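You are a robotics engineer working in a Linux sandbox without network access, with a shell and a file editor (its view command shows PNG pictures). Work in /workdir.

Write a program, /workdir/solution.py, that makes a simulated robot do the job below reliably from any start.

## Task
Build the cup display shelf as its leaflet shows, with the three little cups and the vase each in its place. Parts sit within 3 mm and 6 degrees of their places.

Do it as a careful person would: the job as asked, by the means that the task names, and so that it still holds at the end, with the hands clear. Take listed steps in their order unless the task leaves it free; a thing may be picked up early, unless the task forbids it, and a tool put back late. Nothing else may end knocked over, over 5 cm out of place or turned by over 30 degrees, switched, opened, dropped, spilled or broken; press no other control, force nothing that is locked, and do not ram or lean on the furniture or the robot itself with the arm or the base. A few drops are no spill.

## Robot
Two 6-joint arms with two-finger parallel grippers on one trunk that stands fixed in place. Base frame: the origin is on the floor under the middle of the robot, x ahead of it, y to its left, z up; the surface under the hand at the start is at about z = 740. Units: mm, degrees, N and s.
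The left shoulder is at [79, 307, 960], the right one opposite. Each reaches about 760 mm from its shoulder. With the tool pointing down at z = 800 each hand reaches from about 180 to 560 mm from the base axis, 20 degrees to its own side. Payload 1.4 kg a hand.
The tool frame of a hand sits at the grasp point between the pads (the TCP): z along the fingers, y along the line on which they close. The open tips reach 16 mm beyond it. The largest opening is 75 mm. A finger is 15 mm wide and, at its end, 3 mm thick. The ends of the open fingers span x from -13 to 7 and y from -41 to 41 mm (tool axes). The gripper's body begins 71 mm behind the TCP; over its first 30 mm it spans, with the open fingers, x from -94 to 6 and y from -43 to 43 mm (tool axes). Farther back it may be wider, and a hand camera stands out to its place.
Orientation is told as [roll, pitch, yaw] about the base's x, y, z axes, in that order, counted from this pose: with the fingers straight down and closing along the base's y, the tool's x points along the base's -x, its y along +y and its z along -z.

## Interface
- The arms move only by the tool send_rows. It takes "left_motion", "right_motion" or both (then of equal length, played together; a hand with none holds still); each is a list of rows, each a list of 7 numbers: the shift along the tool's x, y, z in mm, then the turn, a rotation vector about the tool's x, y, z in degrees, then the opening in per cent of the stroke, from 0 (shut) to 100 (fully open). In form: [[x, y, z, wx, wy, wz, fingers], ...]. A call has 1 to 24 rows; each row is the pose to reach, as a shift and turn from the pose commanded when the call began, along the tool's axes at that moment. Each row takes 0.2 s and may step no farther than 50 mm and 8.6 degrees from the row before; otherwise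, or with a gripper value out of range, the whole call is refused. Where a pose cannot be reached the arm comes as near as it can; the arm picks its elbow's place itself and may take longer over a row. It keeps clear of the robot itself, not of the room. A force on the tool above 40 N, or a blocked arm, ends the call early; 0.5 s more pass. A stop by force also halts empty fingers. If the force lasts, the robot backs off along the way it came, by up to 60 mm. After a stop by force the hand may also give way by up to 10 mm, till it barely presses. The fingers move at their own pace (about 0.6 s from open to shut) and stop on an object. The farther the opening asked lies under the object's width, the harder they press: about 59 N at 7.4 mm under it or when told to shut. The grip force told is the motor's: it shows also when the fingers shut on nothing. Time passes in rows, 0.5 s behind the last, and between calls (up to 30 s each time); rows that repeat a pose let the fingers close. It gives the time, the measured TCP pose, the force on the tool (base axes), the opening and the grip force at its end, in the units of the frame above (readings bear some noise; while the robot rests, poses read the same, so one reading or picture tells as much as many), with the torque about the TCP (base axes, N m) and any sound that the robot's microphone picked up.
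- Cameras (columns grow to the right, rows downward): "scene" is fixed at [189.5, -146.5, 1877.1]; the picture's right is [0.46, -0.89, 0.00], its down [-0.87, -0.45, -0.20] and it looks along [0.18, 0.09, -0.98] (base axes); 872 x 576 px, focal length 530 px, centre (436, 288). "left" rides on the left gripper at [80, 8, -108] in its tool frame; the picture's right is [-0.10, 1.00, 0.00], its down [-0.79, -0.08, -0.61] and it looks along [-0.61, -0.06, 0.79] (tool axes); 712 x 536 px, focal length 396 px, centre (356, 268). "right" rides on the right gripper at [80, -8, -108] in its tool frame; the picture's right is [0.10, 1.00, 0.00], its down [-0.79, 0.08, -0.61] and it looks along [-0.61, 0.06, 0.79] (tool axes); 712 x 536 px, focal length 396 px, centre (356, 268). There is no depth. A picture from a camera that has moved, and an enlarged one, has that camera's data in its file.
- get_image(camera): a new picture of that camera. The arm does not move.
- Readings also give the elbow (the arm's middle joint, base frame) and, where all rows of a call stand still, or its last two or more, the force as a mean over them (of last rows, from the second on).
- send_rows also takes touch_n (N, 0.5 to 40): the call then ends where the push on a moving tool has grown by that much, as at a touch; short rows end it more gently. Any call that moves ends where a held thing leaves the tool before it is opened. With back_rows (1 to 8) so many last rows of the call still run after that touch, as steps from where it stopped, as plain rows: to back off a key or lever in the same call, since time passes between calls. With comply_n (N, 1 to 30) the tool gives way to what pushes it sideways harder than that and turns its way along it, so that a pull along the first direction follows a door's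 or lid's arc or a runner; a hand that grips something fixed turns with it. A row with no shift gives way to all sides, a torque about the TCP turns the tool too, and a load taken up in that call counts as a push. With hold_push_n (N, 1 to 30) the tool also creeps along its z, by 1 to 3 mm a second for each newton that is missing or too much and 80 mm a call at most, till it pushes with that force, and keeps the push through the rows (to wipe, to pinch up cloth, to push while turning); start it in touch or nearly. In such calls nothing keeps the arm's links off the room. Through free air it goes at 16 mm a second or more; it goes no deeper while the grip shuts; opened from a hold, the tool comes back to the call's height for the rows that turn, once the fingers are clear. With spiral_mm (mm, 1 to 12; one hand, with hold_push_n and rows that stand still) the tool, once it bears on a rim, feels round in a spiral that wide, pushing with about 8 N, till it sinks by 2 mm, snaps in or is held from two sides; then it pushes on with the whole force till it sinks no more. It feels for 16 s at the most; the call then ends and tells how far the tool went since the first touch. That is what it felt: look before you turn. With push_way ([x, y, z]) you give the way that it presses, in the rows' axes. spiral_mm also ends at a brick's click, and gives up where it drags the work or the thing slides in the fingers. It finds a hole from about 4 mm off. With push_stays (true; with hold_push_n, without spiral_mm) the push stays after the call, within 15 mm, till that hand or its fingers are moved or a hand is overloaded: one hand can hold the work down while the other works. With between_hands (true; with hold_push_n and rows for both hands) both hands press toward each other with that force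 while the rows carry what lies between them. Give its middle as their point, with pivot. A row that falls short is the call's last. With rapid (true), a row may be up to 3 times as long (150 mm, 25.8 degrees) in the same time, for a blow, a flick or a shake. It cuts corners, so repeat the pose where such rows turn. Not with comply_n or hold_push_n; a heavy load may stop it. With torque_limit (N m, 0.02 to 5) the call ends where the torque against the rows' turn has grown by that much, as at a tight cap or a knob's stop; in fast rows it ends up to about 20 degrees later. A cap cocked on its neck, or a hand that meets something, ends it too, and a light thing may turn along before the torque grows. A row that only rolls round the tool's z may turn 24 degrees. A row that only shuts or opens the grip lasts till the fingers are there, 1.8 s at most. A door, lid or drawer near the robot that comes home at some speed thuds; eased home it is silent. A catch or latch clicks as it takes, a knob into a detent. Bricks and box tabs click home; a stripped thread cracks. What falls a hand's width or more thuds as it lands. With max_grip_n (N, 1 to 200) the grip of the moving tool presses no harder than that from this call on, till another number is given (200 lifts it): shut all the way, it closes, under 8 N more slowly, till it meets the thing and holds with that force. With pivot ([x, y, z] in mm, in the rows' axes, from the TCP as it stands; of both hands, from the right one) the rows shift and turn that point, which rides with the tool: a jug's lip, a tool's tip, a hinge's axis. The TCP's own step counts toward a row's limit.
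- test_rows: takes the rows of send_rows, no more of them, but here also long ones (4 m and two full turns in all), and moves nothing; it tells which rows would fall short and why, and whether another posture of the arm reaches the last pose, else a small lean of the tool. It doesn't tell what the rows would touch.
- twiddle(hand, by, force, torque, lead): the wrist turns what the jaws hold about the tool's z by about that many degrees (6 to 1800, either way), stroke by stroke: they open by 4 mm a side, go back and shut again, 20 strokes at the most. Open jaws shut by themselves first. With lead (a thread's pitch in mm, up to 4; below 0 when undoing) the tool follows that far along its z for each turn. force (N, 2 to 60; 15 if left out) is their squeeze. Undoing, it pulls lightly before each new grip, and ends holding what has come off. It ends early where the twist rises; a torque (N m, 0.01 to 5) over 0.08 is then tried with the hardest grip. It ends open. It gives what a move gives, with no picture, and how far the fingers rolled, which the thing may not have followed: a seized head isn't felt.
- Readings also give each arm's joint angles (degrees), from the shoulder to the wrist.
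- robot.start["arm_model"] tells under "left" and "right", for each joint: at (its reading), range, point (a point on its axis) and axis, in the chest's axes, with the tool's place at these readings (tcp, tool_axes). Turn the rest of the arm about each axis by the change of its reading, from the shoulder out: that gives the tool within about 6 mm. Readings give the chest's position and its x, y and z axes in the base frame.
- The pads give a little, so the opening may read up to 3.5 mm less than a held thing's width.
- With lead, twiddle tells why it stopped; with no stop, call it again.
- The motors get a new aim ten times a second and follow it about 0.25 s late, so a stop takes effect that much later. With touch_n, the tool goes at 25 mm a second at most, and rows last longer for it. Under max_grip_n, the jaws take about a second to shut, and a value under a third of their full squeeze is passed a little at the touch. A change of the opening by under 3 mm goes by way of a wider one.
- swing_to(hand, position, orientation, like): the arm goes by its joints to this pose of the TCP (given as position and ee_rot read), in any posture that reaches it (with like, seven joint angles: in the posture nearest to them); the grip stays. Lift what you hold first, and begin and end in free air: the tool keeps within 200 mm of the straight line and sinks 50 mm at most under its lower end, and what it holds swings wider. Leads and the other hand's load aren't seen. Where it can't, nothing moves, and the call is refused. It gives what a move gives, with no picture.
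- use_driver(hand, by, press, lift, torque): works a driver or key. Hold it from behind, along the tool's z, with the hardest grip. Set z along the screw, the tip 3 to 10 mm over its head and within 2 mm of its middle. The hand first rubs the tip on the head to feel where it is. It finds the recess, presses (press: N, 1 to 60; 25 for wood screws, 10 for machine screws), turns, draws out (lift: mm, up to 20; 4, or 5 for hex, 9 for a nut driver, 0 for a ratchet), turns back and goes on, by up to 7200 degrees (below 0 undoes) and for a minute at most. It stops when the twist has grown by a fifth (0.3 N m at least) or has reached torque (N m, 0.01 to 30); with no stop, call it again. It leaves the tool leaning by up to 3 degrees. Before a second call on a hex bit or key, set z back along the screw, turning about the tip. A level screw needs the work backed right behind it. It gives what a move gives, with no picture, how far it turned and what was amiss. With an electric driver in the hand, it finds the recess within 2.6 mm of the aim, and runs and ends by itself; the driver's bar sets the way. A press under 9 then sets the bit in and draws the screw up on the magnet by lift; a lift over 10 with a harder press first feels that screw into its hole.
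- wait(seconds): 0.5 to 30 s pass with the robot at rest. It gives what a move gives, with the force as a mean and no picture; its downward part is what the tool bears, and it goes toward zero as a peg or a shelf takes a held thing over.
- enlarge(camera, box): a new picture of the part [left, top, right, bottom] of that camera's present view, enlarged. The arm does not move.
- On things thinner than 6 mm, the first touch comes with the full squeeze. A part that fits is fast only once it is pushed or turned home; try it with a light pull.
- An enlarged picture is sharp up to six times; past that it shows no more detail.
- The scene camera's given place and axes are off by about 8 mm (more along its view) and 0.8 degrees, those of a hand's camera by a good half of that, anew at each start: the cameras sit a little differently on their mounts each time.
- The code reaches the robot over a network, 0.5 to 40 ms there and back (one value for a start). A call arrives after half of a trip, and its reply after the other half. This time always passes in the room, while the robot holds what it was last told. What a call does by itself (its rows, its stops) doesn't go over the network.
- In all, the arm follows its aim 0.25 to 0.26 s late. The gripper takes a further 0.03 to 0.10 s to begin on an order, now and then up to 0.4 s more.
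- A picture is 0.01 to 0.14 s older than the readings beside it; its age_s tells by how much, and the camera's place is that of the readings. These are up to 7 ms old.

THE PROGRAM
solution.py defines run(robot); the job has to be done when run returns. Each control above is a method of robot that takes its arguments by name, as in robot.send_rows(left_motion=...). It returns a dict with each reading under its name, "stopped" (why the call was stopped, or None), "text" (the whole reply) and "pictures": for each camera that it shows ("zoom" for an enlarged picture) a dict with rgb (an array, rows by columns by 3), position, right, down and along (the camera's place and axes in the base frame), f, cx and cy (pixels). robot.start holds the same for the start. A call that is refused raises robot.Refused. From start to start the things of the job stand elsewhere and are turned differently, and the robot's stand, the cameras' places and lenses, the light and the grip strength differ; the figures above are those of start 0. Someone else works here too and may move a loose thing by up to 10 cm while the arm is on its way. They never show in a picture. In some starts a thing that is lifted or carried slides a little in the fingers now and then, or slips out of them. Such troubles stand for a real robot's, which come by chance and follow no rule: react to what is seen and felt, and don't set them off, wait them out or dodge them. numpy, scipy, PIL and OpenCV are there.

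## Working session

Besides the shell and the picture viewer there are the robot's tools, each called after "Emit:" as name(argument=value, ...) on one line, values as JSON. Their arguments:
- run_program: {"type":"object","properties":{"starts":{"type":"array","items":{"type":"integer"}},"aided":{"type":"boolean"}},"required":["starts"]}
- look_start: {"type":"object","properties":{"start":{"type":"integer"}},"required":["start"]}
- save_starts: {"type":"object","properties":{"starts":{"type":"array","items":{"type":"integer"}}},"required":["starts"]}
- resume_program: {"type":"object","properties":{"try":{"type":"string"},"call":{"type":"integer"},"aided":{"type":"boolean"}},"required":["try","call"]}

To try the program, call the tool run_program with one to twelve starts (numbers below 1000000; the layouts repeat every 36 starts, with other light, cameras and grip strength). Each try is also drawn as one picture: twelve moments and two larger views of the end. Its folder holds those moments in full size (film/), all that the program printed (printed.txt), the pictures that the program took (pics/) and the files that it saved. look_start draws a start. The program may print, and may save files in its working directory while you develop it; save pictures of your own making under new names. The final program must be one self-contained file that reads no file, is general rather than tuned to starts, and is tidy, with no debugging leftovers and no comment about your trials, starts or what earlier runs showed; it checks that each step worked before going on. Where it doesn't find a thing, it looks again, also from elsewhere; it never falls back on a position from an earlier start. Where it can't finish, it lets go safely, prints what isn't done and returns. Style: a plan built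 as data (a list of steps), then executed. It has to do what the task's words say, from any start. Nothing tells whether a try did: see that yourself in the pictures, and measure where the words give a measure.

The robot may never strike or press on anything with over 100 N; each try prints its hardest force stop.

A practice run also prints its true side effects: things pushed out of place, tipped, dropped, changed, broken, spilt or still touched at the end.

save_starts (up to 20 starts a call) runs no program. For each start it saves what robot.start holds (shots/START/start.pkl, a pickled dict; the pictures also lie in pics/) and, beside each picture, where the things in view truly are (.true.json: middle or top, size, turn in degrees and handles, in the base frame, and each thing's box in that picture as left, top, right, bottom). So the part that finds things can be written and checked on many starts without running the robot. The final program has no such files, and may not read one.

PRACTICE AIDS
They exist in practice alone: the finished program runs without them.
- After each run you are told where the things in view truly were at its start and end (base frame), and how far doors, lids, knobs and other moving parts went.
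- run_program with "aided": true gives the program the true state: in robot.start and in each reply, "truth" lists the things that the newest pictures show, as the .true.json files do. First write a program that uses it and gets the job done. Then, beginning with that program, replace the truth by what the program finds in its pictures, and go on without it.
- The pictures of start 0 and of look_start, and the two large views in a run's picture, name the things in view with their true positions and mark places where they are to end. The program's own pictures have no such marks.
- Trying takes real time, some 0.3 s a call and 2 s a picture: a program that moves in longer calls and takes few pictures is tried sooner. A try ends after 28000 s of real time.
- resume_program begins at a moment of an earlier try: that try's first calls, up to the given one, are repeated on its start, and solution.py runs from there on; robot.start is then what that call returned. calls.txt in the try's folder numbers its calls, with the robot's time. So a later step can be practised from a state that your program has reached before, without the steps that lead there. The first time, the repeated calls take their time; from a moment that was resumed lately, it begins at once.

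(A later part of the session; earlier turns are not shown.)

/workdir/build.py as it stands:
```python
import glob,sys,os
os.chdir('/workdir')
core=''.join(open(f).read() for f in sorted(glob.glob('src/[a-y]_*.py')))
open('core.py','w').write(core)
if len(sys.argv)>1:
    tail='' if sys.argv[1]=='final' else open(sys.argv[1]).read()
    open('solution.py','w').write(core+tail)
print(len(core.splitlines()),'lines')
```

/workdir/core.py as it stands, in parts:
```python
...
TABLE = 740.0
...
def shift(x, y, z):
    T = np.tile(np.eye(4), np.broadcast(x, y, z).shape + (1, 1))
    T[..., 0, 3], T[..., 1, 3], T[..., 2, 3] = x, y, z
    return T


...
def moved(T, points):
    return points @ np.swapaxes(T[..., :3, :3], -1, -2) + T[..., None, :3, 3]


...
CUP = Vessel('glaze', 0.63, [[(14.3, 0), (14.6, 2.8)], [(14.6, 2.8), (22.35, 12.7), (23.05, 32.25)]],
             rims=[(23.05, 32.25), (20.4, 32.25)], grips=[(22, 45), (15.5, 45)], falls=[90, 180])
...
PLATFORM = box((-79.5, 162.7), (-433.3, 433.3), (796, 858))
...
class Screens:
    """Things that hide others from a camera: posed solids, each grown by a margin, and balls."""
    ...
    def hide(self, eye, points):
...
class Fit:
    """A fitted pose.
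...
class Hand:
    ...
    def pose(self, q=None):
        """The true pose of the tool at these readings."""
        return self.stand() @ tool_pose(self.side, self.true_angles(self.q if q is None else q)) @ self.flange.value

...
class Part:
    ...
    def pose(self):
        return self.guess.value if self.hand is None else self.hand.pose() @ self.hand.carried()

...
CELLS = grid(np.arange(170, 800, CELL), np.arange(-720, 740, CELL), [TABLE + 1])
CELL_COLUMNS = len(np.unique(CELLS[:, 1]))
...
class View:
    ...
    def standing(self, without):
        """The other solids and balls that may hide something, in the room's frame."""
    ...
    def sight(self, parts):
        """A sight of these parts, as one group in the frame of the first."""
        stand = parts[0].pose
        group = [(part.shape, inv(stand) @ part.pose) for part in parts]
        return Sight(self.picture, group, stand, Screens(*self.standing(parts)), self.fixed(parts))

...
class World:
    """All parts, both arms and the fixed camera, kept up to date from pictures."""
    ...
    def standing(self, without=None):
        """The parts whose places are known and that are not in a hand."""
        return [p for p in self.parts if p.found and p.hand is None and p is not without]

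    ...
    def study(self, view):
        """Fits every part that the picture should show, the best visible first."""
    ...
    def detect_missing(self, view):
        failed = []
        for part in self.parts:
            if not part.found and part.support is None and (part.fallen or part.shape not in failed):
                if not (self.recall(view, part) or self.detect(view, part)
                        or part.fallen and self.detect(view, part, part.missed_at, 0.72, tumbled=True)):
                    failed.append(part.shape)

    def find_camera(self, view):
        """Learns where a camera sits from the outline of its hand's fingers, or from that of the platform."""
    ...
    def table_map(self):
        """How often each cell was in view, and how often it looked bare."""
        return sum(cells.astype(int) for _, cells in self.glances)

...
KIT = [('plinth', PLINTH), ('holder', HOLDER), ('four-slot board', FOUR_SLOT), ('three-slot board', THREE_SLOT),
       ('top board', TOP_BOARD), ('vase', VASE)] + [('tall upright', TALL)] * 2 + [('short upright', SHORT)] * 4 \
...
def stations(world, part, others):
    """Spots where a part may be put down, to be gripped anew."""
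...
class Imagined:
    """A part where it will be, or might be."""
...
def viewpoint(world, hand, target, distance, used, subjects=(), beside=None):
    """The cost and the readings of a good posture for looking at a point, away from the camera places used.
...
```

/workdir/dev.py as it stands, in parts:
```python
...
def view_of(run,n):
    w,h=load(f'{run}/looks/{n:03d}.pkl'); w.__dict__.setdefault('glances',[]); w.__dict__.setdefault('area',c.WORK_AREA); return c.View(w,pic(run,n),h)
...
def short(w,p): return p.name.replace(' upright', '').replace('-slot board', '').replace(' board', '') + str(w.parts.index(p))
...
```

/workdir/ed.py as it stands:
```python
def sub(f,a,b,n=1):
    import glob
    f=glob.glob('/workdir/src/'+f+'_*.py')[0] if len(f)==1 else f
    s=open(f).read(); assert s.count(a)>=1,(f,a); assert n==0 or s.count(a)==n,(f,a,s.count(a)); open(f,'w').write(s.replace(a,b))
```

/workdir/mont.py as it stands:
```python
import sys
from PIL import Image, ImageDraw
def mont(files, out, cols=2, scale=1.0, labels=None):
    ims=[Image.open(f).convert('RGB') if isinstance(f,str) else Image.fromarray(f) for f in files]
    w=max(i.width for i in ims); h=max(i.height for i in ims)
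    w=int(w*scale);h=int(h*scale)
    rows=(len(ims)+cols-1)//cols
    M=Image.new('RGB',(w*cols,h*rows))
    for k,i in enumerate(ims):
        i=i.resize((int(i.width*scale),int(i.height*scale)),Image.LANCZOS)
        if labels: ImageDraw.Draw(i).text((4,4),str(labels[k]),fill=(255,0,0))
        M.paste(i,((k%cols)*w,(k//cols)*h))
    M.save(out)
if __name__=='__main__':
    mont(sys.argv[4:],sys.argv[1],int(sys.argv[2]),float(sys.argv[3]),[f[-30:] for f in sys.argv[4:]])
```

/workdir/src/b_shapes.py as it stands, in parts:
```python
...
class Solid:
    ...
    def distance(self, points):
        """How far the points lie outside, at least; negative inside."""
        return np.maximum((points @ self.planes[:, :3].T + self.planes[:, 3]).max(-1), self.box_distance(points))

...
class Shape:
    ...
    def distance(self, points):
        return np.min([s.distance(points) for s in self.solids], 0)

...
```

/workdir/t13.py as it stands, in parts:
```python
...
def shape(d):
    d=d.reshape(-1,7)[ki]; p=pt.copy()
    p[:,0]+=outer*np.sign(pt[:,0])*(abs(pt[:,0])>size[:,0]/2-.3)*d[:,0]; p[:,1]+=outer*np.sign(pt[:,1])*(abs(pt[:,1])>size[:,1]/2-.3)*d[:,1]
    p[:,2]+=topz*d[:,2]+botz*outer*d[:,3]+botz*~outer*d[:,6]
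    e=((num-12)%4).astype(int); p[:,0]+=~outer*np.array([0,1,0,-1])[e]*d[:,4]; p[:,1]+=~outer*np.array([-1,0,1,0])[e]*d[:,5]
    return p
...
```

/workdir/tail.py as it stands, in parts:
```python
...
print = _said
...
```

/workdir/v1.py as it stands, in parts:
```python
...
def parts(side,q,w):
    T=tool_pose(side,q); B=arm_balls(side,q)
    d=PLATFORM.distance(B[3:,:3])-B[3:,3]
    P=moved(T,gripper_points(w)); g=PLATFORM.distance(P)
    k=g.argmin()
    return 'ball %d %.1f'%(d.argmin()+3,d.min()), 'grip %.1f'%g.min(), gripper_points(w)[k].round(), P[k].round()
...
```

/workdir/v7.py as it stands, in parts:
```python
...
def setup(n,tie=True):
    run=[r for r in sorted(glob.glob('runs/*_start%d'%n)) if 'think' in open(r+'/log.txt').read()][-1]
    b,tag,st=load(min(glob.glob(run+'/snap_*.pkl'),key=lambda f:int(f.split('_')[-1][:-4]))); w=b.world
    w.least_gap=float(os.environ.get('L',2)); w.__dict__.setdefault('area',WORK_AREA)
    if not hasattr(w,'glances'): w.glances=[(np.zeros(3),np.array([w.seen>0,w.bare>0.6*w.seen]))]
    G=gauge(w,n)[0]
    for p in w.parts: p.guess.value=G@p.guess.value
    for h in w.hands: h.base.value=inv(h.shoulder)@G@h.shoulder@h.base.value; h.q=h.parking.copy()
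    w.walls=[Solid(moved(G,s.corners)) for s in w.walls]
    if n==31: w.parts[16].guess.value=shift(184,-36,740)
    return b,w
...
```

```bash
cd /workdir && sed -i 's/^    G=gauge(w,n)\[0\]$/    if w.glances[0][1].shape[1]!=len(CELLS): w.glances=[(np.zeros(3),np.zeros((2,len(CELLS)),bool))]\n    G=gauge(w,n)[0]/' v7.py && cat > v8.py <<'EOF'
from v7 import *
ims=[]
for n in (31,34,35):
    b,w=setup(n); seen,bare=w.table_map(); ok=(bare>0.6*seen)|(seen==0)&(w.kit_area.distance(CELLS)<0)
    img=np.zeros((len(CELLS),3),np.uint8); img[seen>0]=(90,0,0); img[ok]=(0,0,160); img[bare>0.6*seen]=(0,160,0)
    img=cv2.resize(img.reshape(-1,CELL_COLUMNS,3),None,fx=5,fy=5,interpolation=cv2.INTER_NEAREST)
    px=lambda P:((P[:,[1,0]]-CELLS[0,[1,0]]+5)/2).astype(np.int32)
    for p in w.standing(): cv2.polylines(img,[cv2.convexHull(px(moved(p.pose,p.shape.corners)))],True,(255,255,255))
    for s in stations(w,w.parts[16],w.standing(w.parts[16])):
        if s.pose[2,2]>.9: cv2.circle(img,tuple(map(int,px(s.pose[None,:3,3])[0])),11,(255,255,0))
    ims.append(img[::-1,::-1].copy())
mont(ims,'m.png',2,1)
EOF
OMP_NUM_THREADS=1 python v8.py
```

```text
(no output)
```

View /workdir/m.png

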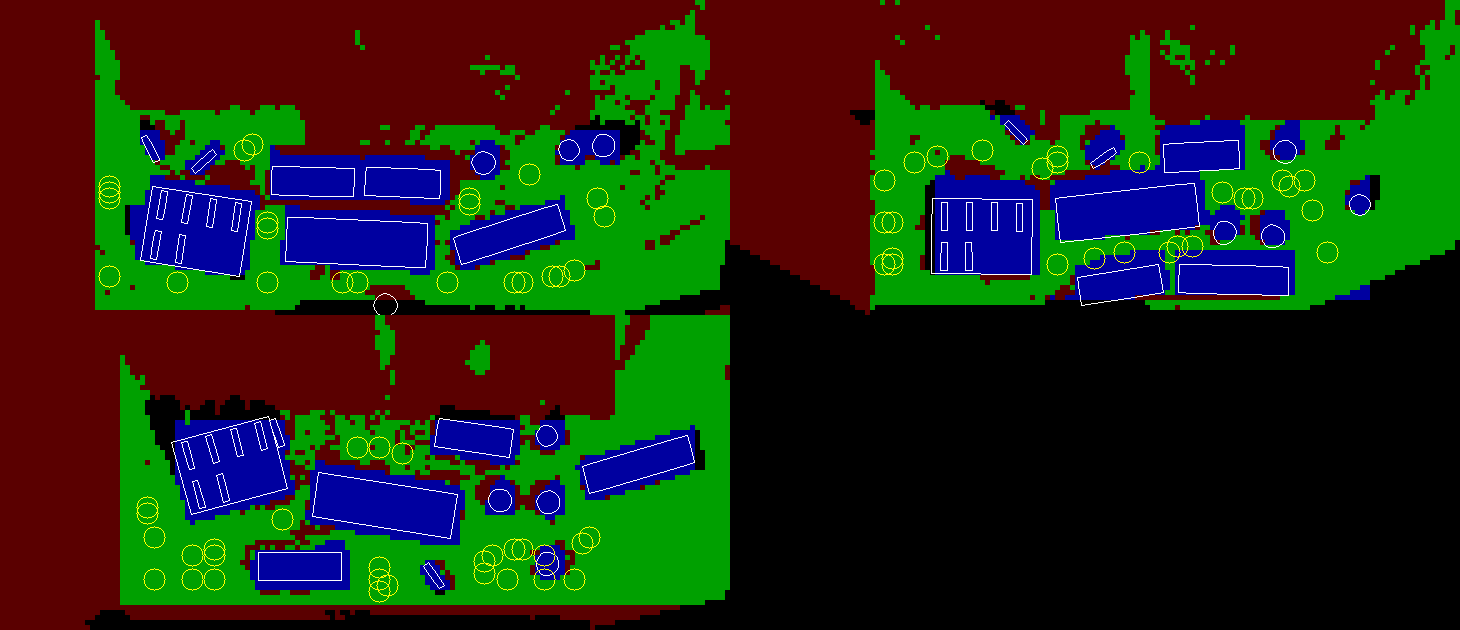

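```bash
cd /workdir && cat > v9.py <<'EOF'
# crosswise figures of accepted detections in the survey looks
from dev import *
from core import *
import core,sys
rec=[]
f0=World.first_fit
def ff(self,view,sight,tumbled):
    c0=Fit.__init__
    def init(s,*a): c0(s,*a); s.cw=s.crosswise; s.crosswise=1
    Fit.__init__=init
    fit=f0(self,view,sight,tumbled); Fit.__init__=c0
    if fit and fit.match>sight.group[0][0].usual+.04: rec.append((next(n for n,s in KIT if s is sight.group[0][0]),round(fit.match,2),round(fit.cw,2)))
    return fit
World.first_fit=ff
for run,looks in [('runs/027_start31',(1,5,13,16,17,98))]+[('runs/027_start%s'%s,(1,3,5)) for s in sys.argv[1:]]:
    for n in looks:
        v=view_of(run,n); w=v.world; rec.clear()
        if n==1: w.find_camera(v)
        w.study(v); was=[p.found for p in w.parts]; w.detect_missing(v)
        print(run[-2:],n,[short(w,p) for p,a in zip(w.parts,was) if p.found and not a],'low',[r for r in rec if r[2]<0.55],flush=True)
EOF
cat > v10.py <<'EOF'
from v7 import *
b,w=setup(31); w.parts[16].found=False; used=[]
for y in range(-340,341,170):
    t=(175,y,TABLE)
    (c,q),h=min(((viewpoint(w,h,t,300,used,[Imagined(CUP,shift(*t))]),h) for h in w.hands),key=lambda c:c[0][0])
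    C=h.pose(q)@h.mount.value; used.append(C[:3,3])
    hid=[Screens([(PLATFORM,np.eye(4),5)]).hide(C[:3,3],moved(shift(x,y,TABLE),CUP.skin)).mean().round(2) for x in (175,184,200)]
    print(y,h.name,round(c,1),C[:3,3].round(),C[:3,2].round(2),q.round(),hid)
EOF
(OMP_NUM_THREADS=1 python v9.py 26 27 28 32 34 > tmp/a.txt 2>&1 &  OMP_NUM_THREADS=1 python v10.py > tmp/b.txt 2>&1; wait; cat tmp/a.txt tmp/b.txt); grep -B12 -A8 "SAID.*out of reach" runs/027_start29/log.txt | cut -c1-200
```

```text
31 1 ['three3', 'vase5', 'cup14'] low [('crest', np.float64(0.81), np.float64(0.5))]
31 5 ['plinth0', 'top4', 'crest12'] low []
31 13 [] low []
31 16 [] low []
31 17 [] low []
31 98 ['cup16'] low []
26 1 ['plinth0', 'holder1', 'four2', 'three3', 'top4', 'tall6', 'tall7', 'short8', 'short9', 'short10', 'short11', 'crest12', 'crest13', 'cup14', 'cup15', 'cup16'] low [('crest', np.float64(0.77), np.float64(0.5)), ('crest', np.float64(0.77), np.float64(0.5)), ('cup', np.float64(0.78), np.float64(0.48))]
26 3 [] low []
26 5 [] low []
27 1 ['three3', 'top4', 'vase5', 'cup14', 'cup15', 'cup16'] low []
27 3 [] low []
27 5 ['plinth0', 'crest13'] low []
28 1 ['holder1', 'tall6', 'tall7', 'short8', 'short9', 'short10', 'short11', 'crest12', 'cup14'] low []
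28 3 ['four2'] low []
28 5 ['plinth0', 'three3'] low []
32 1 ['plinth0', 'holder1', 'four2', 'three3', 'top4', 'vase5', 'tall6', 'tall7', 'short8', 'short9', 'short10', 'short11', 'crest12', 'crest13', 'cup14', 'cup15', 'cup16'] low []
32 3 [] low []
32 5 ['crest13'] low []
34 1 ['holder1', 'tall6', 'tall7', 'short8', 'short9', 'short10', 'short11', 'cup14', 'cup15', 'cup16'] low []
34 3 ['crest12'] low []
34 5 ['plinth0', 'four2', 'three3', 'cup15'] low []
-340 right 3.1 [ 195. -119.  998.] [ 0.09 -0.72 -0.68] [ 23.   1.  33. -11.  -5. -89.] [np.float64(0.26), np.float64(0.06), np.float64(0.0)]
-170 right 2.9 [ 250. -368.  997.] [-0.11  0.66 -0.74] [  6.  13.  26. -11.  11.  59.] [np.float64(0.12), np.float64(0.0), np.float64(0.0)]
0 left 3.5 [ 160.  120. 1019.] [ 0.2  -0.49 -0.85] [-51.  18.  14. -22. -14.   9.] [np.float64(0.47), np.float64(0.29), np.float64(0.0)]
170 left 3.2 [233. 367. 971.] [ 0.1  -0.68 -0.72] [  3.  23.  23. -14. -19. -43.] [np.float64(0.12), np.float64(0.0), np.float64(0.0)]
340 left 4.0 [ 166.  511. 1022.] [ 0.18 -0.63 -0.76] [ 33.   5.  27.  -8.  -0. -77.] [np.float64(0.46), np.float64(0.23), np.float64(0.0)]
[1681 c458 t1014]    vague 0.50
[1688 c459 t1017]    slide r x1 way 24 err [0.8 0.  1. ] 0.3deg dq [-0.03 -0.09  0.04 -0.18 -0.07  0.19] F [-1.6, -1.8, -2.0] w43.2
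[1705 c463 t1023]    ease r x5 way 24 err [-0.5 -1.1 -2.5] 0.4deg dq [ 0.   -0.38  1.18 -0.43 -0.07  0.17] F [-3.8, -4.2, -3.0] w43.2
[1706 c463 t1023] WATCH 1.96 far 440
[1710 c464 t1023] look 127 right 8 good cup14(0.69 n160 d0.9)
[1710 c464 t1023]    vague 0.35
[1736 c468 t1030]    ease r x4 way 3 err [-0.4  0.3 -2.5] 0.3deg dq [ 0.   -0.05  0.61 -0.34  0.19  0.03] F [-1.1, -0.5, -1.0] w43.2
[1738 c469 t1030] look 128 right 8 good cup14(0.67 n160 d0.9)
[1738 c469 t1030]    vague 0.32
[1754 c472 t1036]    ease r x3 way 3 err [-0.4 -0.1  0.8] 0.1deg dq [ 0.02  0.03 -0.25  0.22 -0.02 -0.1 ] F [-5.6, -6.4, -3.5] w43.2
[1756 c473 t1036] look 129 right 8 good cup14(0.75 n158 d1.7)
[1756 c473 t1036]    vague 0.39
[1756 c473 t1036] SAID white cup: out of reach
[1756 c473 t1036] ===== white cup snapshot at call 473
[1765 c473 t1036] TRANSFER cup14 right w45 depth 45 tilt 36>35 [429. 134. 968.] -> [302. 140. 740.] station q [ 51.  53. -63. -26.  -0.  -0.] [ 60.  45.   5. -83.  10.  12.]
[1793 c475 t1046]    travel r x2 way 223 err [ 0.5 -0.2 -0.4] 0.3deg dq [-0.01  0.23 -0.46  0.56 -0.14  0.05] F [-1.2, -0.2, -0.5] w43.2
[1797 c476 t1046] look 130 right 9 good cup14(0.75 n161 d0.5)
[1797 c476 t1046]    vague 0.33
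[1805 c477 t1049]    slide r x1 way 36 err [ 1.1 -0.5 -0.2] 0.4deg dq [-0.1   0.25 -0.61  0.79 -0.08  0.13] F [0.7, 2.1, -0.1] w43.2
[1809 c478 t1051]    ease r x2 way 36 err [ 0.1  0.2 -0.2] 0.4deg dq [ 0.06  0.26 -0.63  0.78 -0.14  0.15] F [-1.2, -1.4, 0.4] w43.2
[1812 c479 t1051] look 131 right 8 good cup14(0.79 n159 d0.4)
```

```bash
cd /workdir && python - <<'EOF'
from ed import sub
sub('h',"[(175, y) for y in range(-340, 341, 170)]","[(160, y) for y in range(-340, 341, 170)]")
EOF
python build.py && python build.py tail.py && cat dev.json && OMP_NUM_THREADS=1 python v10.py | cut -c1-90 && awk 'length>120' solution.py | head -3 | cut -c1-60
```

```text
2462 lines
2462 lines
{}
-340 right 3.1 [ 195. -119.  998.] [ 0.09 -0.72 -0.68] [ 23.   1.  33. -11.  -5. -89.] [np
-170 right 2.9 [ 250. -368.  997.] [-0.11  0.66 -0.74] [  6.  13.  26. -11.  11.  59.] [np
0 left 3.5 [ 160.  120. 1019.] [ 0.2  -0.49 -0.85] [-51.  18.  14. -22. -14.   9.] [np.flo
170 left 3.2 [233. 367. 971.] [ 0.1  -0.68 -0.72] [  3.  23.  23. -14. -19. -43.] [np.floa
340 left 4.0 [ 166.  511. 1022.] [ 0.18 -0.63 -0.76] [ 33.   5.  27.  -8.  -0. -77.] [np.f
_SHAPES = dict(PLINTH=PLINTH, HOLDER=HOLDER, SHORT=SHORT, TA
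    u = pickle.Unpickler(open(f, 'rb')); u.persistent_load =
                more = [l for l in rep['text'].split('\n') i
```

Emit:
run_program(starts=[67,70,71,57,60,61,64,65,63,38])

```text
start 67: the program ran to its end; ended at 1513 s after 717 calls; force stops 0; side effects: none; picture: runs/029_start67/film.png
truly, at the start (base frame, mm): shelf plinth middle [310.0, 21.0, 751.0], turned -93.0 degrees; short upright middle [305.0, 423.0, 783.0], turned -99.0 degrees; short upright middle [297.0, 374.0, 783.0], turned -99.0 degrees; tall upright middle [384.0, 411.0, 817.0], turned -99.0 degrees; short upright middle [368.0, 312.0, 783.0], turned -99.0 degrees; tall upright middle [376.0, 361.0, 817.0], turned -99.0 degrees; short upright middle [360.0, 263.0, 783.0], turned -99.0 degrees; four-slot board middle [432.0, 109.0, 746.0], turned -92.0 degrees; three-slot board middle [430.0, -71.0, 746.0], turned -92.0 degrees; long top board middle [327.0, -284.0, 746.0], turned -72.0 degrees; end crest middle [497.0, 434.0, 760.0], turned 117.0 degrees; end crest middle [472.0, 328.0, 760.0], turned -138.0 degrees; little vase middle [495.0, -402.0, 781.0], turned -83.0 degrees; thimble cup middle [504.0, -471.0, 756.0], turned 149.0 degrees; thimble cup middle [469.0, -232.0, 756.0], turned 156.0 degrees; slotted parts holder middle [333.0, 343.0, 748.0], turned -99.0 degrees
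truly, at the end (base frame, mm): shelf plinth middle [310.0, 21.0, 751.0], turned -93.0 degrees; short upright middle [310.0, 27.0, 856.0], turned 87.0 degrees; short upright middle [308.0, -33.0, 923.0], turned 88.0 degrees; tall upright middle [314.0, 112.0, 890.0], turned 88.0 degrees; short upright middle [309.0, 2.0, 789.0], turned -93.0 degrees; tall upright middle [305.0, -93.0, 823.0], turned 88.0 degrees; short upright middle [315.0, 137.0, 789.0], turned -93.0 degrees; four-slot board middle [312.0, 70.0, 823.0], turned -93.0 degrees; three-slot board middle [308.0, -33.0, 890.0], turned -92.0 degrees; long top board middle [311.0, 40.0, 957.0], turned 88.0 degrees; end crest middle [308.0, -55.0, 972.0], turned 88.0 degrees; end crest middle [315.0, 136.0, 972.0], turned -92.0 degrees; thimble cup middle [313.0, 68.0, 778.0], turned 101.0 degrees; little vase middle [306.0, -46.0, 803.0], turned 169.0 degrees; thimble cup middle [311.0, 69.0, 845.0], turned 68.0 degrees; thimble cup middle [311.0, 39.0, 979.0], turned -138.0 degrees
The shelf is built.

start 70: the program ran to its end; ended at 1532 s after 681 calls; force stops 0; side effects: none; picture: runs/029_start70/film.png
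truly, at the start (base frame, mm): shelf plinth middle [370.0, -60.0, 751.0], turned -84.0 degrees; short upright middle [282.0, 306.0, 783.0], turned -90.0 degrees; short upright middle [282.0, 256.0, 783.0], turned -90.0 degrees; tall upright middle [362.0, 306.0, 817.0], turned -90.0 degrees; short upright middle [362.0, 206.0, 783.0], turned -90.0 degrees; tall upright middle [362.0, 256.0, 817.0], turned -90.0 degrees; short upright middle [361.0, 156.0, 783.0], turned -90.0 degrees; four-slot board middle [225.0, -45.0, 746.0], turned -81.0 degrees; three-slot board middle [482.0, -209.0, 746.0], turned -87.0 degrees; long top board middle [236.0, -273.0, 746.0], turned 89.0 degrees; end crest middle [530.0, 163.0, 760.0], turned 133.0 degrees; end crest middle [477.0, -13.0, 760.0], turned 35.0 degrees; thimble cup middle [329.0, -254.0, 756.0], turned 152.0 degrees; little vase middle [385.0, -523.0, 781.0], turned 5.0 degrees; thimble cup middle [323.0, -351.0, 756.0], turned -101.0 degrees; thimble cup middle [491.0, -374.0, 756.0], turned 168.0 degrees
truly, at the end (base frame, mm): shelf plinth middle [370.0, -60.0, 751.0], turned -84.0 degrees; short upright middle [375.0, -114.0, 923.0], turned 97.0 degrees; short upright middle [368.0, -55.0, 856.0], turned 97.0 degrees; tall upright middle [382.0, -174.0, 823.0], turned -84.0 degrees; short upright middle [372.0, -80.0, 789.0], turned -84.0 degrees; tall upright middle [359.0, 30.0, 890.0], turned -84.0 degrees; short upright middle [357.0, 55.0, 789.0], turned -84.0 degrees; four-slot board middle [364.0, -13.0, 823.0], turned -84.0 degrees; three-slot board middle [375.0, -115.0, 890.0], turned -83.0 degrees; long top board middle [367.0, -42.0, 957.0], turned 97.0 degrees; end crest middle [378.0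, -137.0, 972.0], turned -83.0 degrees; end crest middle [356.0, 53.0, 972.0], turned 97.0 degrees; thimble cup middle [365.0, -11.0, 778.0], turned -159.0 degrees; little vase middle [377.0, -126.0, 803.0], turned -108.0 degrees; thimble cup middle [363.0, -13.0, 845.0], turned -127.0 degrees; thimble cup middle [367.0, -42.0, 979.0], turned -163.0 degrees
right crest: it is hard to get at from this side
The shelf is built.

start 71: the program ran to its end; ended at 1511 s after 664 calls; force stops 0; side effects: none; picture: runs/029_start71/film.png
truly, at the start (base frame, mm): shelf plinth middle [414.0, -34.0, 751.0], turned -99.0 degrees; short upright middle [436.0, 337.0, 783.0], turned -75.0 degrees; short upright middle [449.0, 289.0, 783.0], turned -75.0 degrees; tall upright middle [514.0, 358.0, 817.0], turned -75.0 degrees; short upright middle [539.0, 261.0, 783.0], turned -75.0 degrees; tall upright middle [527.0, 310.0, 817.0], turned -75.0 degrees; short upright middle [552.0, 213.0, 783.0], turned -75.0 degrees; four-slot board middle [291.0, 134.0, 746.0], turned 90.0 degrees; three-slot board middle [549.0, -213.0, 746.0], turned -98.0 degrees; long top board middle [496.0, -541.0, 746.0], turned -74.0 degrees; end crest middle [559.0, 180.0, 760.0], turned -71.0 degrees; end crest middle [274.0, -133.0, 760.0], turned -55.0 degrees; thimble cup middle [424.0, -265.0, 756.0], turned -7.0 degrees; thimble cup middle [298.0, -360.0, 756.0], turned 29.0 degrees; thimble cup middle [420.0, -361.0, 756.0], turned -73.0 degrees; slotted parts holder middle [494.0, 275.0, 748.0], turned -75.0 degrees
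truly, at the end (base frame, mm): shelf plinth middle [414.0, -34.0, 751.0], turned -99.0 degrees; short upright middle [432.0, 79.0, 789.0], turned -99.0 degrees; short upright middle [414.0, -29.0, 856.0], turned -99.0 degrees; tall upright middle [396.0, -147.0, 823.0], turned -99.0 degrees; short upright middle [404.0, -88.0, 923.0], turned -99.0 degrees; tall upright middle [428.0, 55.0, 890.0], turned -99.0 degrees; short upright middle [411.0, -54.0, 789.0], turned -99.0 degrees; four-slot board middle [422.0, 13.0, 823.0], turned 81.0 degrees; three-slot board middle [405.0, -88.0, 890.0], turned -99.0 degrees; long top board middle [416.0, -16.0, 957.0], turned 81.0 degrees; end crest middle [431.0, 78.0, 972.0], turned -99.0 degrees; end crest middle [400.0, -110.0, 972.0], turned -99.0 degrees; thimble cup middle [422.0, 13.0, 778.0], turned 112.0 degrees; little vase middle [403.0, -101.0, 803.0], turned 132.0 degrees; thimble cup middle [422.0, 14.0, 845.0], turned -90.0 degrees; thimble cup middle [416.0, -16.0, 979.0], turned 107.0 degrees
right crest: it is hard to get at from this side
right crest: there is no way to grip it as it lies
The shelf is built.

start 57: the program ran to its end; ended at 1323 s after 624 calls; force stops 0; side effects: none; picture: runs/029_start57/film.png
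truly, at the start (base frame, mm): shelf plinth middle [462.0, 20.0, 751.0], turned -90.0 degrees; short upright middle [435.0, 425.0, 783.0], turned -90.0 degrees; short upright middle [435.0, 375.0, 783.0], turned -90.0 degrees; tall upright middle [515.0, 425.0, 817.0], turned -90.0 degrees; short upright middle [515.0, 325.0, 783.0], turned -90.0 degrees; tall upright middle [515.0, 375.0, 817.0], turned -90.0 degrees; short upright middle [515.0, 275.0, 783.0], turned -90.0 degrees; four-slot board middle [558.0, 136.0, 746.0], turned -87.0 degrees; three-slot board middle [589.0, -75.0, 746.0], turned 87.0 degrees; long top board middle [391.0, -301.0, 746.0], turned -89.0 degrees; end crest middle [607.0, 437.0, 760.0], turned 28.0 degrees; end crest middle [351.0, 271.0, 760.0], turned -162.0 degrees; thimble cup middle [327.0, 77.0, 756.0], turned -50.0 degrees; little vase middle [604.0, -410.0, 781.0], turned 120.0 degrees; thimble cup middle [479.0, -298.0, 756.0], turned 105.0 degrees; thimble cup middle [324.0, -59.0, 756.0], turned -115.0 degrees
truly, at the end (base frame, mm): shelf plinth middle [462.0, 20.0, 751.0], turned -90.0 degrees; short upright middle [461.0, -35.0, 923.0], turned -90.0 degrees; short upright middle [462.0, 0.0, 789.0], turned -90.0 degrees; tall upright middle [461.0, 110.0, 890.0], turned -90.0 degrees; short upright middle [461.0, 25.0, 856.0], turned -90.0 degrees; tall upright middle [462.0, -95.0, 823.0], turned 90.0 degrees; short upright middle [461.0, 135.0, 789.0], turned -90.0 degrees; four-slot board middle [461.0, 68.0, 823.0], turned -90.0 degrees; three-slot board middle [461.0, -35.0, 890.0], turned 90.0 degrees; long top board middle [461.0, 38.0, 957.0], turned -90.0 degrees; end crest middle [461.0, -57.0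, 972.0], turned 90.0 degrees; end crest middle [461.0, 133.0, 972.0], turned -90.0 degrees; thimble cup middle [461.0, 68.0, 778.0], turned -1.0 degrees; little vase middle [461.0, -48.0, 803.0], turned 26.0 degrees; thimble cup middle [462.0, 68.0, 845.0], turned 74.0 degrees; thimble cup middle [460.0, 38.0, 979.0], turned -57.0 degrees
white cup: it does not lie as it did
The shelf is built.

start 60: the program ran to its end; ended at 1280 s after 615 calls; force stops 0; side effects: none; picture: runs/029_start60/film.png
truly, at the start (base frame, mm): shelf plinth middle [425.0, 90.0, 751.0], turned 99.0 degrees; short upright middle [400.0, 448.0, 783.0], turned -93.0 degrees; short upright middle [397.0, 398.0, 783.0], turned -93.0 degrees; tall upright middle [480.0, 443.0, 817.0], turned -93.0 degrees; short upright middle [474.0, 344.0, 783.0], turned -93.0 degrees; tall upright middle [477.0, 394.0, 817.0], turned -93.0 degrees; short upright middle [472.0, 294.0, 783.0], turned -93.0 degrees; four-slot board middle [589.0, 243.0, 746.0], turned -76.0 degrees; three-slot board middle [547.0, -19.0, 746.0], turned -90.0 degrees; long top board middle [419.0, -147.0, 746.0], turned 3.0 degrees; end crest middle [586.0, 432.0, 760.0], turned -147.0 degrees; end crest middle [312.0, 579.0, 760.0], turned -156.0 degrees; thimble cup middle [592.0, -287.0, 756.0], turned -22.0 degrees; little vase middle [641.0, -386.0, 781.0], turned 97.0 degrees; thimble cup middle [357.0, -261.0, 756.0], turned 12.0 degrees; thimble cup middle [296.0, 42.0, 756.0], turned -154.0 degrees
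truly, at the end (base frame, mm): shelf plinth middle [425.0, 90.0, 751.0], turned 99.0 degrees; short upright middle [416.0, 145.0, 923.0], turned -80.0 degrees; short upright middle [426.0, 85.0, 856.0], turned 100.0 degrees; tall upright middle [441.0, 2.0, 890.0], turned 100.0 degrees; short upright middle [422.0, 110.0, 789.0], turned -81.0 degrees; tall upright middle [406.0, 204.0, 823.0], turned 100.0 degrees; short upright middle [444.0, -23.0, 789.0], turned 99.0 degrees; four-slot board middle [433.0, 43.0, 823.0], turned -80.0 degrees; three-slot board middle [416.0, 145.0, 890.0], turned -81.0 degrees; long top board middle [428.0, 73.0, 957.0], turned -80.0 degrees; end crest middle [412.0, 168.0, 972.0], turned 100.0 degrees; end crest middle [444.0, -21.0, 972.0], turned 100.0 degrees; thimble cup middle [433.0, 43.0, 778.0], turned -7.0 degrees; little vase middle [414.0, 156.0, 803.0], turned 160.0 degrees; thimble cup middle [433.0, 43.0, 845.0], turned 111.0 degrees; thimble cup middle [428.0, 74.0, 979.0], turned -106.0 degrees
The shelf is built.

start 61: the program ran to its end; ended at 1473 s after 646 calls; force stops 0; side effects: none; picture: runs/029_start61/film.png
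truly, at the start (base frame, mm): shelf plinth middle [350.0, -44.0, 751.0], turned -84.0 degrees; short upright middle [253.0, 359.0, 783.0], turned -87.0 degrees; short upright middle [256.0, 309.0, 783.0], turned -87.0 degrees; tall upright middle [333.0, 363.0, 817.0], turned -87.0 degrees; short upright middle [338.0, 263.0, 783.0], turned -87.0 degrees; tall upright middle [336.0, 313.0, 817.0], turned -87.0 degrees; short upright middle [341.0, 213.0, 783.0], turned -87.0 degrees; four-slot board middle [472.0, 77.0, 746.0], turned -77.0 degrees; three-slot board middle [473.0, -108.0, 746.0], turned -96.0 degrees; long top board middle [216.0, -271.0, 746.0], turned -105.0 degrees; end crest middle [457.0, 344.0, 760.0], turned -82.0 degrees; end crest middle [277.0, 166.0, 762.0], turned 51.0 degrees; thimble cup middle [502.0, -441.0, 756.0], turned 178.0 degrees; little vase middle [382.0, -463.0, 781.0], turned -91.0 degrees; thimble cup middle [356.0, -251.0, 756.0], turned 147.0 degrees; thimble cup middle [452.0, -276.0, 756.0], turned 65.0 degrees
truly, at the end (base frame, mm): shelf plinth middle [350.0, -44.0, 751.0], turned -84.0 degrees; short upright middle [349.0, -39.0, 856.0], turned 96.0 degrees; short upright middle [355.0, -98.0, 923.0], turned 96.0 degrees; tall upright middle [341.0, 46.0, 890.0], turned 96.0 degrees; short upright middle [352.0, -63.0, 789.0], turned -84.0 degrees; tall upright middle [361.0, -158.0, 823.0], turned 95.0 degrees; short upright middle [339.0, 71.0, 789.0], turned -84.0 degrees; four-slot board middle [345.0, 4.0, 823.0], turned -84.0 degrees; three-slot board middle [355.0, -98.0, 890.0], turned -84.0 degrees; long top board middle [348.0, -26.0, 957.0], turned 96.0 degrees; end crest middle [358.0, -121.0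, 972.0], turned -84.0 degrees; end crest middle [339.0, 69.0, 972.0], turned 96.0 degrees; thimble cup middle [345.0, 4.0, 778.0], turned -111.0 degrees; little vase middle [356.0, -110.0, 803.0], turned 149.0 degrees; thimble cup middle [345.0, 5.0, 845.0], turned 91.0 degrees; thimble cup middle [349.0, -25.0, 979.0], turned 29.0 degrees
The shelf is built.

start 64: the program ran to its end; ended at 1301 s after 552 calls; force stops 0; side effects: none; picture: runs/029_start64/film.png
truly, at the start (base frame, mm): shelf plinth middle [338.0, -26.0, 751.0], turned -90.0 degrees; short upright middle [251.0, 387.0, 783.0], turned -98.0 degrees; short upright middle [244.0, 337.0, 783.0], turned -98.0 degrees; tall upright middle [330.0, 375.0, 817.0], turned -98.0 degrees; short upright middle [316.0, 276.0, 783.0], turned -98.0 degrees; tall upright middle [323.0, 326.0, 817.0], turned -98.0 degrees; short upright middle [309.0, 227.0, 783.0], turned -98.0 degrees; four-slot board middle [485.0, 119.0, 746.0], turned -124.0 degrees; three-slot board middle [425.0, -314.0, 746.0], turned 1.0 degrees; long top board middle [231.0, -314.0, 746.0], turned -98.0 degrees; end crest middle [446.0, 510.0, 760.0], turned 61.0 degrees; end crest middle [440.0, 297.0, 760.0], turned -121.0 degrees; thimble cup middle [230.0, -90.0, 756.0], turned -5.0 degrees; little vase middle [440.0, -448.0, 781.0], turned 51.0 degrees; thimble cup middle [481.0, -118.0, 756.0], turned 146.0 degrees; thimble cup middle [369.0, -443.0, 756.0], turned -169.0 degrees
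truly, at the end (base frame, mm): shelf plinth middle [338.0, -26.0, 751.0], turned -90.0 degrees; short upright middle [338.0, -21.0, 856.0], turned 91.0 degrees; short upright middle [338.0, -81.0, 923.0], turned 90.0 degrees; tall upright middle [337.0, 64.0, 890.0], turned -90.0 degrees; short upright middle [338.0, -46.0, 789.0], turned 90.0 degrees; tall upright middle [339.0, -141.0, 823.0], turned 90.0 degrees; short upright middle [337.0, 89.0, 789.0], turned -90.0 degrees; four-slot board middle [337.0, 22.0, 823.0], turned -90.0 degrees; three-slot board middle [338.0, -81.0, 890.0], turned 91.0 degrees; long top board middle [337.0, -9.0, 957.0], turned -90.0 degrees; end crest middle [338.0, -104.0, 972.0], turned 90.0 degrees; end crest middle [337.0, 87.0, 972.0], turned -90.0 degrees; thimble cup middle [338.0, 22.0, 778.0], turned -33.0 degrees; little vase middle [338.0, -93.0, 803.0], turned -69.0 degrees; thimble cup middle [337.0, 22.0, 845.0], turned -75.0 degrees; thimble cup middle [337.0, -9.0, 979.0], turned -42.0 degrees
green cup: it does not lie as it did
The shelf is built.

start 65: the program ran to its end; ended at 1246 s after 596 calls; force stops 0; side effects: none; picture: runs/029_start65/film.png
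truly, at the start (base frame, mm): shelf plinth middle [420.0, 124.0, 751.0], turned -100.0 degrees; short upright middle [377.0, 470.0, 783.0], turned -88.0 degrees; short upright middle [379.0, 420.0, 783.0], turned -88.0 degrees; tall upright middle [457.0, 472.0, 817.0], turned -88.0 degrees; short upright middle [460.0, 373.0, 783.0], turned -88.0 degrees; tall upright middle [459.0, 422.0, 817.0], turned -88.0 degrees; short upright middle [462.0, 323.0, 783.0], turned -88.0 degrees; four-slot board middle [535.0, 130.0, 746.0], turned -92.0 degrees; three-slot board middle [378.0, -168.0, 746.0], turned 108.0 degrees; long top board middle [274.0, 106.0, 746.0], turned -109.0 degrees; end crest middle [279.0, 328.0, 760.0], turned -110.0 degrees; end crest middle [543.0, 372.0, 760.0], turned 53.0 degrees; thimble cup middle [278.0, -83.0, 756.0], turned 91.0 degrees; little vase middle [282.0, -287.0, 781.0], turned -96.0 degrees; thimble cup middle [403.0, -333.0, 756.0], turned 111.0 degrees; thimble cup middle [553.0, -104.0, 756.0], turned 102.0 degrees
truly, at the end (base frame, mm): shelf plinth middle [420.0, 124.0, 751.0], turned -100.0 degrees; short upright middle [411.0, 70.0, 923.0], turned -100.0 degrees; short upright middle [420.0, 129.0, 856.0], turned -100.0 degrees; tall upright middle [401.0, 10.0, 823.0], turned -99.0 degrees; short upright middle [416.0, 104.0, 789.0], turned 80.0 degrees; tall upright middle [435.0, 213.0, 890.0], turned -100.0 degrees; short upright middle [440.0, 237.0, 789.0], turned -100.0 degrees; four-slot board middle [428.0, 171.0, 823.0], turned -100.0 degrees; three-slot board middle [411.0, 70.0, 890.0], turned 81.0 degrees; long top board middle [423.0, 141.0, 957.0], turned 81.0 degrees; end crest middle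 [407.0, 47.0, 972.0], turned -99.0 degrees; end crest middle [438.0, 236.0, 972.0], turned 80.0 degrees; thimble cup middle [428.0, 170.0, 778.0], turned 84.0 degrees; little vase middle [409.0, 56.0, 803.0], turned 146.0 degrees; thimble cup middle [427.0, 171.0, 845.0], turned 115.0 degrees; thimble cup middle [424.0, 141.0, 979.0], turned 160.0 degrees
The shelf is built.

start 63: the program ran to its end; ended at 1509 s after 707 calls; force stops 0; side effects: none; picture: runs/029_start63/film.png
truly, at the start (base frame, mm): shelf plinth middle [419.0, -87.0, 751.0], turned -108.0 degrees; short upright middle [323.0, 339.0, 783.0], turned -75.0 degrees; short upright middle [337.0, 291.0, 783.0], turned -75.0 degrees; tall upright middle [401.0, 360.0, 817.0], turned -75.0 degrees; short upright middle [427.0, 264.0, 783.0], turned -75.0 degrees; tall upright middle [414.0, 312.0, 817.0], turned -75.0 degrees; short upright middle [440.0, 215.0, 783.0], turned -75.0 degrees; four-slot board middle [574.0, 116.0, 746.0], turned -76.0 degrees; three-slot board middle [569.0, -153.0, 746.0], turned -74.0 degrees; long top board middle [318.0, -384.0, 746.0], turned -95.0 degrees; end crest middle [638.0, 240.0, 760.0], turned 116.0 degrees; end crest middle [291.0, 41.0, 760.0], turned 115.0 degrees; thimble cup middle [585.0, -453.0, 756.0], turned 110.0 degrees; little vase middle [507.0, -459.0, 781.0], turned 39.0 degrees; thimble cup middle [526.0, -335.0, 756.0], turned 124.0 degrees; thimble cup middle [398.0, -345.0, 756.0], turned 12.0 degrees
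truly, at the end (base frame, mm): shelf plinth middle [419.0, -87.0, 751.0], turned -108.0 degrees; short upright middle [421.0, -82.0, 856.0], turned 72.0 degrees; short upright middle [403.0, -139.0, 923.0], turned -108.0 degrees; tall upright middle [384.0, -196.0, 823.0], turned -108.0 degrees; short upright middle [413.0, -106.0, 789.0], turned 72.0 degrees; tall upright middle [447.0, 0.0, 890.0], turned -108.0 degrees; four-slot board middle [434.0, -41.0, 823.0], turned -108.0 degrees; three-slot board middle [403.0, -139.0, 890.0], turned -108.0 degrees; long top board middle [424.0, -70.0, 957.0], turned 72.0 degrees; end crest middle [396.0, -161.0, 972.0], turned -107.0 degrees; end crest middle [453.0, 21.0, 972.0], turned -108.0 degrees; little vase middle [398.0, -150.0, 803.0], turned -70.0 degrees; thimble cup middle [433.0, -41.0, 845.0], turned 155.0 degrees; thimble cup middle [425.0, -70.0, 979.0], turned 27.0 degrees; slotted parts holder middle [382.0, 277.0, 748.0], turned -75.0 degrees; little tea tin middle [350.0, -755.0, 753.0], turned -120.0 degrees
left crest: it is hard to get at from this side
The shelf is built.

start 38: the program ran to its end; ended at 1737 s after 818 calls; force stops 0; side effects: none; picture: runs/029_start38/film.png
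truly, at the start (base frame, mm): shelf plinth middle [486.0, -129.0, 751.0], turned -103.0 degrees; short upright middle [465.0, 247.0, 783.0], turned -95.0 degrees; short upright middle [461.0, 198.0, 783.0], turned -95.0 degrees; tall upright middle [545.0, 240.0, 817.0], turned -95.0 degrees; short upright middle [536.0, 141.0, 783.0], turned -95.0 degrees; tall upright middle [540.0, 191.0, 817.0], turned -95.0 degrees; short upright middle [532.0, 91.0, 783.0], turned -95.0 degrees; four-slot board middle [636.0, 2.0, 746.0], turned -97.0 degrees; three-slot board middle [640.0, -205.0, 746.0], turned -102.0 degrees; long top board middle [400.0, -543.0, 746.0], turned 101.0 degrees; end crest middle [368.0, 150.0, 760.0], turned -160.0 degrees; end crest middle [531.0, 284.0, 762.0], turned 46.0 degrees; thimble cup middle [358.0, -253.0, 756.0], turned 144.0 degrees; little vase middle [502.0, -415.0, 781.0], turned 34.0 degrees; thimble cup middle [540.0, -495.0, 756.0], turned -105.0 degrees; thimble cup middle [591.0, -347.0, 756.0], turned 37.0 degrees
truly, at the end (base frame, mm): shelf plinth middle [486.0, -129.0, 751.0], turned -103.0 degrees; short upright middle [487.0, -124.0, 856.0], turned -102.0 degrees; short upright middle [482.0, -149.0, 789.0], turned -103.0 degrees; tall upright middle [460.0, -241.0, 823.0], turned -103.0 degrees; short upright middle [474.0, -182.0, 923.0], turned -102.0 degrees; tall upright middle [505.0, -41.0, 890.0], turned -102.0 degrees; short upright middle [511.0, -17.0, 789.0], turned -102.0 degrees; four-slot board middle [496.0, -83.0, 823.0], turned -102.0 degrees; three-slot board middle [473.0, -182.0, 890.0], turned -103.0 degrees; long top board middle [489.0, -111.0, 957.0], turned -102.0 degrees;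 end crest middle [509.0, -18.0, 972.0], turned 78.0 degrees; end crest middle [469.0, -204.0, 972.0], turned 78.0 degrees; thimble cup middle [496.0, -82.0, 778.0], turned 43.0 degrees; little vase middle [470.0, -195.0, 803.0], turned 169.0 degrees; thimble cup middle [496.0, -83.0, 845.0], turned -54.0 degrees; thimble cup middle [489.0, -112.0, 979.0], turned 54.0 degrees
vase: it does not lie as it did
three-slot board: it does not lie as it did
three-slot board: there is no way to grip it as it lies
right crest: there is no way to grip it as it lies
right crest: there is no way to grip it as it lies
The shelf is built.
```

```bash
cd /workdir && cat > chk.py <<'EOF'
# reads lines "start: px py yaw; x y z; ..." (true end middles) and tells the largest misses
import sys,numpy as np
from scipy.optimize import minimize_scalar
G={789:[-115,20],823:[115,-47.5],856:[-5],890:[-90,55],923:[55],957:[-17.5],972:[-113,78],778:[-47.5],803:[67.5],845:[-47.5],979:[-17.5]}
for l in sys.stdin:
    if ':' not in l: continue
    n,r=l.split(':'); r=[np.array(t.split(),float) for t in r.split(';')]; p=r[0]
    def miss(yaw):
        a=np.radians(yaw); d=np.array([np.cos(a),np.sin(a)]); out=[]
        for t in r[1:]:
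            z=min(G,key=lambda z:abs(z-t[2])); out.append(min(np.linalg.norm([*(t[:2]-p[:2]-x*d),t[2]-z]) for x in G[z]))
        return np.array(out)
    yaw=minimize_scalar(lambda y:(miss(y)**2).sum(),bounds=(p[2]-.5,p[2]+.5),method='bounded').x
    m=miss(yaw); print(n,len(m),'parts, worst %.1f mm at z=%d'%(m.max(),r[1+m.argmax()][2]),'| with the told angle %.1f'%miss(p[2]).max())
EOF
python chk.py <<'EOF'
67: 310 21 -93;310 27 856;308 -33 923;314 112 890;309 2 789;305 -93 823;315 137 789;312 70 823;308 -33 890;311 40 957;308 -55 972;315 136 972;313 68 778;306 -46 803;311 69 845;311 39 979
70: 370 -60 -84;375 -114 923;368 -55 856;382 -174 823;372 -80 789;359 30 890;357 55 789;364 -13 823;375 -115 890;367 -42 957;378 -137 972;356 53 972;365 -11 778;377 -126 803;363 -13 845;367 -42 979
71: 414 -34 -99;432 79 789;414 -29 856;396 -147 823;404 -88 923;428 55 890;411 -54 789;422 13 823;405 -88 890;416 -16 957;431 78 972;400 -110 972;422 13 778;403 -101 803;422 14 845;416 -16 979
57: 462 20 -90;461 -35 923;462 0 789;461 110 890;461 25 856;462 -95 823;461 135 789;461 68 823;461 -35 890;461 38 957;461 -57 972;461 133 972;461 68 778;461 -48 803;462 68 845;460 38 979
60: 425 90 99;416 145 923;426 85 856;441 2 890;422 110 789;406 204 823;444 -23 789;433 43 823;416 145 890;428 73 957;412 168 972;444 -21 972;433 43 778;414 156 803;433 43 845;428 74 979
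61: 350 -44 -84;349 -39 856;355 -98 923;341 46 890;352 -63 789;361 -158 823;339 71 789;345 4 823;355 -98 890;348 -26 957;358 -121 972;339 69 972;345 4 778;356 -110 803;345 5 845;349 -25 979
64: 338 -26 -90;338 -21 856;338 -81 923;337 64 890;338 -46 789;339 -141 823;337 89 789;337 22 823;338 -81 890;337 -9 957;338 -104 972;337 87 972;338 22 778;338 -93 803;337 22 845;337 -9 979
65: 420 124 -100;411 70 923;420 129 856;401 10 823;416 104 789;435 213 890;440 237 789;428 171 823;411 70 890;423 141 957;407 47 972;438 236 972;428 170 778;409 56 803;427 171 845;424 141 979
63: 419 -87 -108;421 -82 856;403 -139 923;384 -196 823;413 -106 789;447 0 890;434 -41 823;403 -139 890;424 -70 957;396 -161 972;453 21 972;398 -150 803;433 -41 845;425 -70 979
38: 486 -129 -103;487 -124 856;482 -149 789;460 -241 823;474 -182 923;505 -41 890;511 -17 789;496 -83 823;473 -182 890;489 -111 957;509 -18 972;469 -204 972;496 -82 778;470 -195 803;496 -83 845;489 -112 979
EOF
for s in 67 70 71 38 63; do echo == $s; grep -h "SAID\|MAKEWAY\|SHOVE\|station\|REPLY" runs/029_start$s/log.txt | cut -c1-210; done
```

```text
67 15 parts, worst 2.4 mm at z=972 | with the told angle 2.8
70 15 parts, worst 1.8 mm at z=778 | with the told angle 2.3
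71 15 parts, worst 1.8 mm at z=972 | with the told angle 2.1
57 15 parts, worst 2.0 mm at z=979 | with the told angle 2.1
60 15 parts, worst 1.4 mm at z=890 | with the told angle 2.1
61 15 parts, worst 1.8 mm at z=845 | with the told angle 1.8
64 15 parts, worst 1.0 mm at z=957 | with the told angle 1.1
65 15 parts, worst 1.4 mm at z=803 | with the told angle 1.8
63 13 parts, worst 1.4 mm at z=803 | with the told angle 1.4
38 15 parts, worst 1.7 mm at z=972 | with the told angle 2.6
== 67
[ 420 c50 t146] TRANSFER cup16 left w45 depth 30 tilt 30>30 [185. -36. 740.] -> [230. 515. 740.] station q [-52.  52.   1. -36. -26.  57.] [ 75.  33.  40. -62. -27.  70.]
[2455 c717 t1513] SAID The shelf is built.
== 70
[ 506 c24 t68] TRANSFER crest12 left w12 depth 25 tilt 30>30 [530. 163. 751.] -> [458. 380. 751.] station q [ -31.   52.   -1.  -59.   30. -109.] [ -7.  49.   5. -49.  31. -82.]
[ 553 c30 t119] SAID right crest: it is hard to get at from this side
[ 575 c30 t119] TRANSFER crest12 left w12 depth 30 tilt 40>40 [529. 161. 751.] -> [446. 380. 751.] station q [ -33.   55.   -0.  -66.   40. -107.] [ 32.  49.  14. -60. -38.  87.]
[2359 c608 t1349] TRANSFER crest12 left w12 depth 25 tilt 1>0 [446. 381. 751.] -> [242.  35. 751.] station q [  5.  43.   3. -45.   1. -65.] [-59.  34.  19. -52.   0. -31.]
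[2629 c681 t1532] SAID The shelf is built.
== 71
[2105 c584 t1284] SAID right crest: it is hard to get at from this side
[2134 c587 t1303] MAKEWAY crest12 [[0.57, 0.82, -0.0, 257.04], [-0.82, 0.57, 0.0, -128.29], [0.0, -0.0, 1.0, 751.04]]
[2135 c587 t1303] SHOVE crest12 left [ 293. -124.  766.] [ 253. -124.  766.]
[2170 c597 t1345] SAID right crest: there is no way to grip it as it lies
[2188 c601 t1354] TRANSFER crest12 right w12 depth 25 tilt 1>0 [ 234. -128.  750.] -> [ 290. -355.  751.] station q [ 43.  23.  38. -62.  -2.   0.] [-22.  17.  46. -65.  -2. -67.]
[2388 c664 t1511] SAID The shelf is built.
== 38
[ 934 c129 t308] TRANSFER tall6 left w12 depth 50 tilt 20>20 [546. 240. 756.] -> [452.  98. 756.] station q [ -6.  46. -21. -41.  -2.   1.] [-26.  34.  -2. -48.   4.  20.]
[1315 c260 t563] SAID vase: it does not lie as it did
[1793 c432 t874] TRANSFER short8 left w12 depth 40 tilt 10>10 [466. 247. 756.] -> [452.  97. 756.] station q [ -6.  41.  -1. -46.  -2.   2.] [-25.  47. -12. -41.   0.  20.]
[2022 c504 t1042] SAID three-slot board: it does not lie as it did
[2037 c507 t1055] MAKEWAY three3 [[-0.21, 0.98, 0.0, 639.22], [-0.98, -0.21, -0.0, -205.94], [0.0, -0.0, 1.0, 739.99]]
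[2038 c507 t1055] SHOVE three3 right [ 674. -204.  758.] [ 634. -204.  758.]
[2061 c514 t1078] SAID three-slot board: there is no way to grip it as it lies
[2171 c551 t1145] TRANSFER short10 left w12 depth 40 tilt 20>20 [537. 140. 756.] -> [453.  97. 756.] station q [-17.  52. -21. -48.   2.  12.] [-26.  39.   3. -57.   4.  21.]
[2718 c725 t1506] MAKEWAY crest13 [[-0.0, -0.78, 0.63, 529.68], [-0.01, 0.63, 0.78, 281.93], [-1.0, -0.0, -0.01, 745.85]]
[2724 c725 t1506] SHOVE crest13 left [572. 273. 760.] [512. 295. 760.]
[2747 c732 t1532] SAID right crest: there is no way to grip it as it lies
[2772 c739 t1549] MAKEWAY crest13 [[-0.0, -0.79, 0.61, 477.6], [0.0, 0.61, 0.79, 288.33], [-1.0, 0.0, 0.0, 746.08]]
[2777 c739 t1549] SHOVE crest13 left [517. 282. 760.] [456. 304. 760.]
[2804 c745 t1573] SAID right crest: there is no way to grip it as it lies
[2820 c749 t1580] TRANSFER crest13 left w56 depth 15 tilt 0>0 [424. 310. 746.] -> [338. 210. 746.] station q [  7.  47.   2. -45.  -3.  30.] [-25.  31.  32. -59.  -3. -65.]
[3048 c818 t1737] SAID The shelf is built.
== 63
[1377 c332 t715] TRANSFER short8 left w56 depth 35 tilt 0>0 [323. 343. 756.] -> [427. 269. 756.] station q [ 18.   6.  49. -62.   3.  86.] [-14.  30.  17. -53.   2. -61.]
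[1704 c435 t946] TRANSFER short9 left w12 depth 35 tilt 0>0 [336. 297. 756.] -> [440. 222. 756.] station q [ -1.  16.  36. -59.   2.  15.] [-11.  37.   5. -48.   2.  26.]
[2091 c571 t1235] SAID left crest: it is hard to get at from this side
[2248 c619 t1325] TRANSFER crest13 left w56 depth 30 tilt 30>30 [639. 249. 750.] -> [278. 140. 751.] station q [  6.  63. -23. -58. -25. 113.] [-19.  40.  25. -51. -20.  44.]
[2481 c707 t1509] SAID The shelf is built.
```

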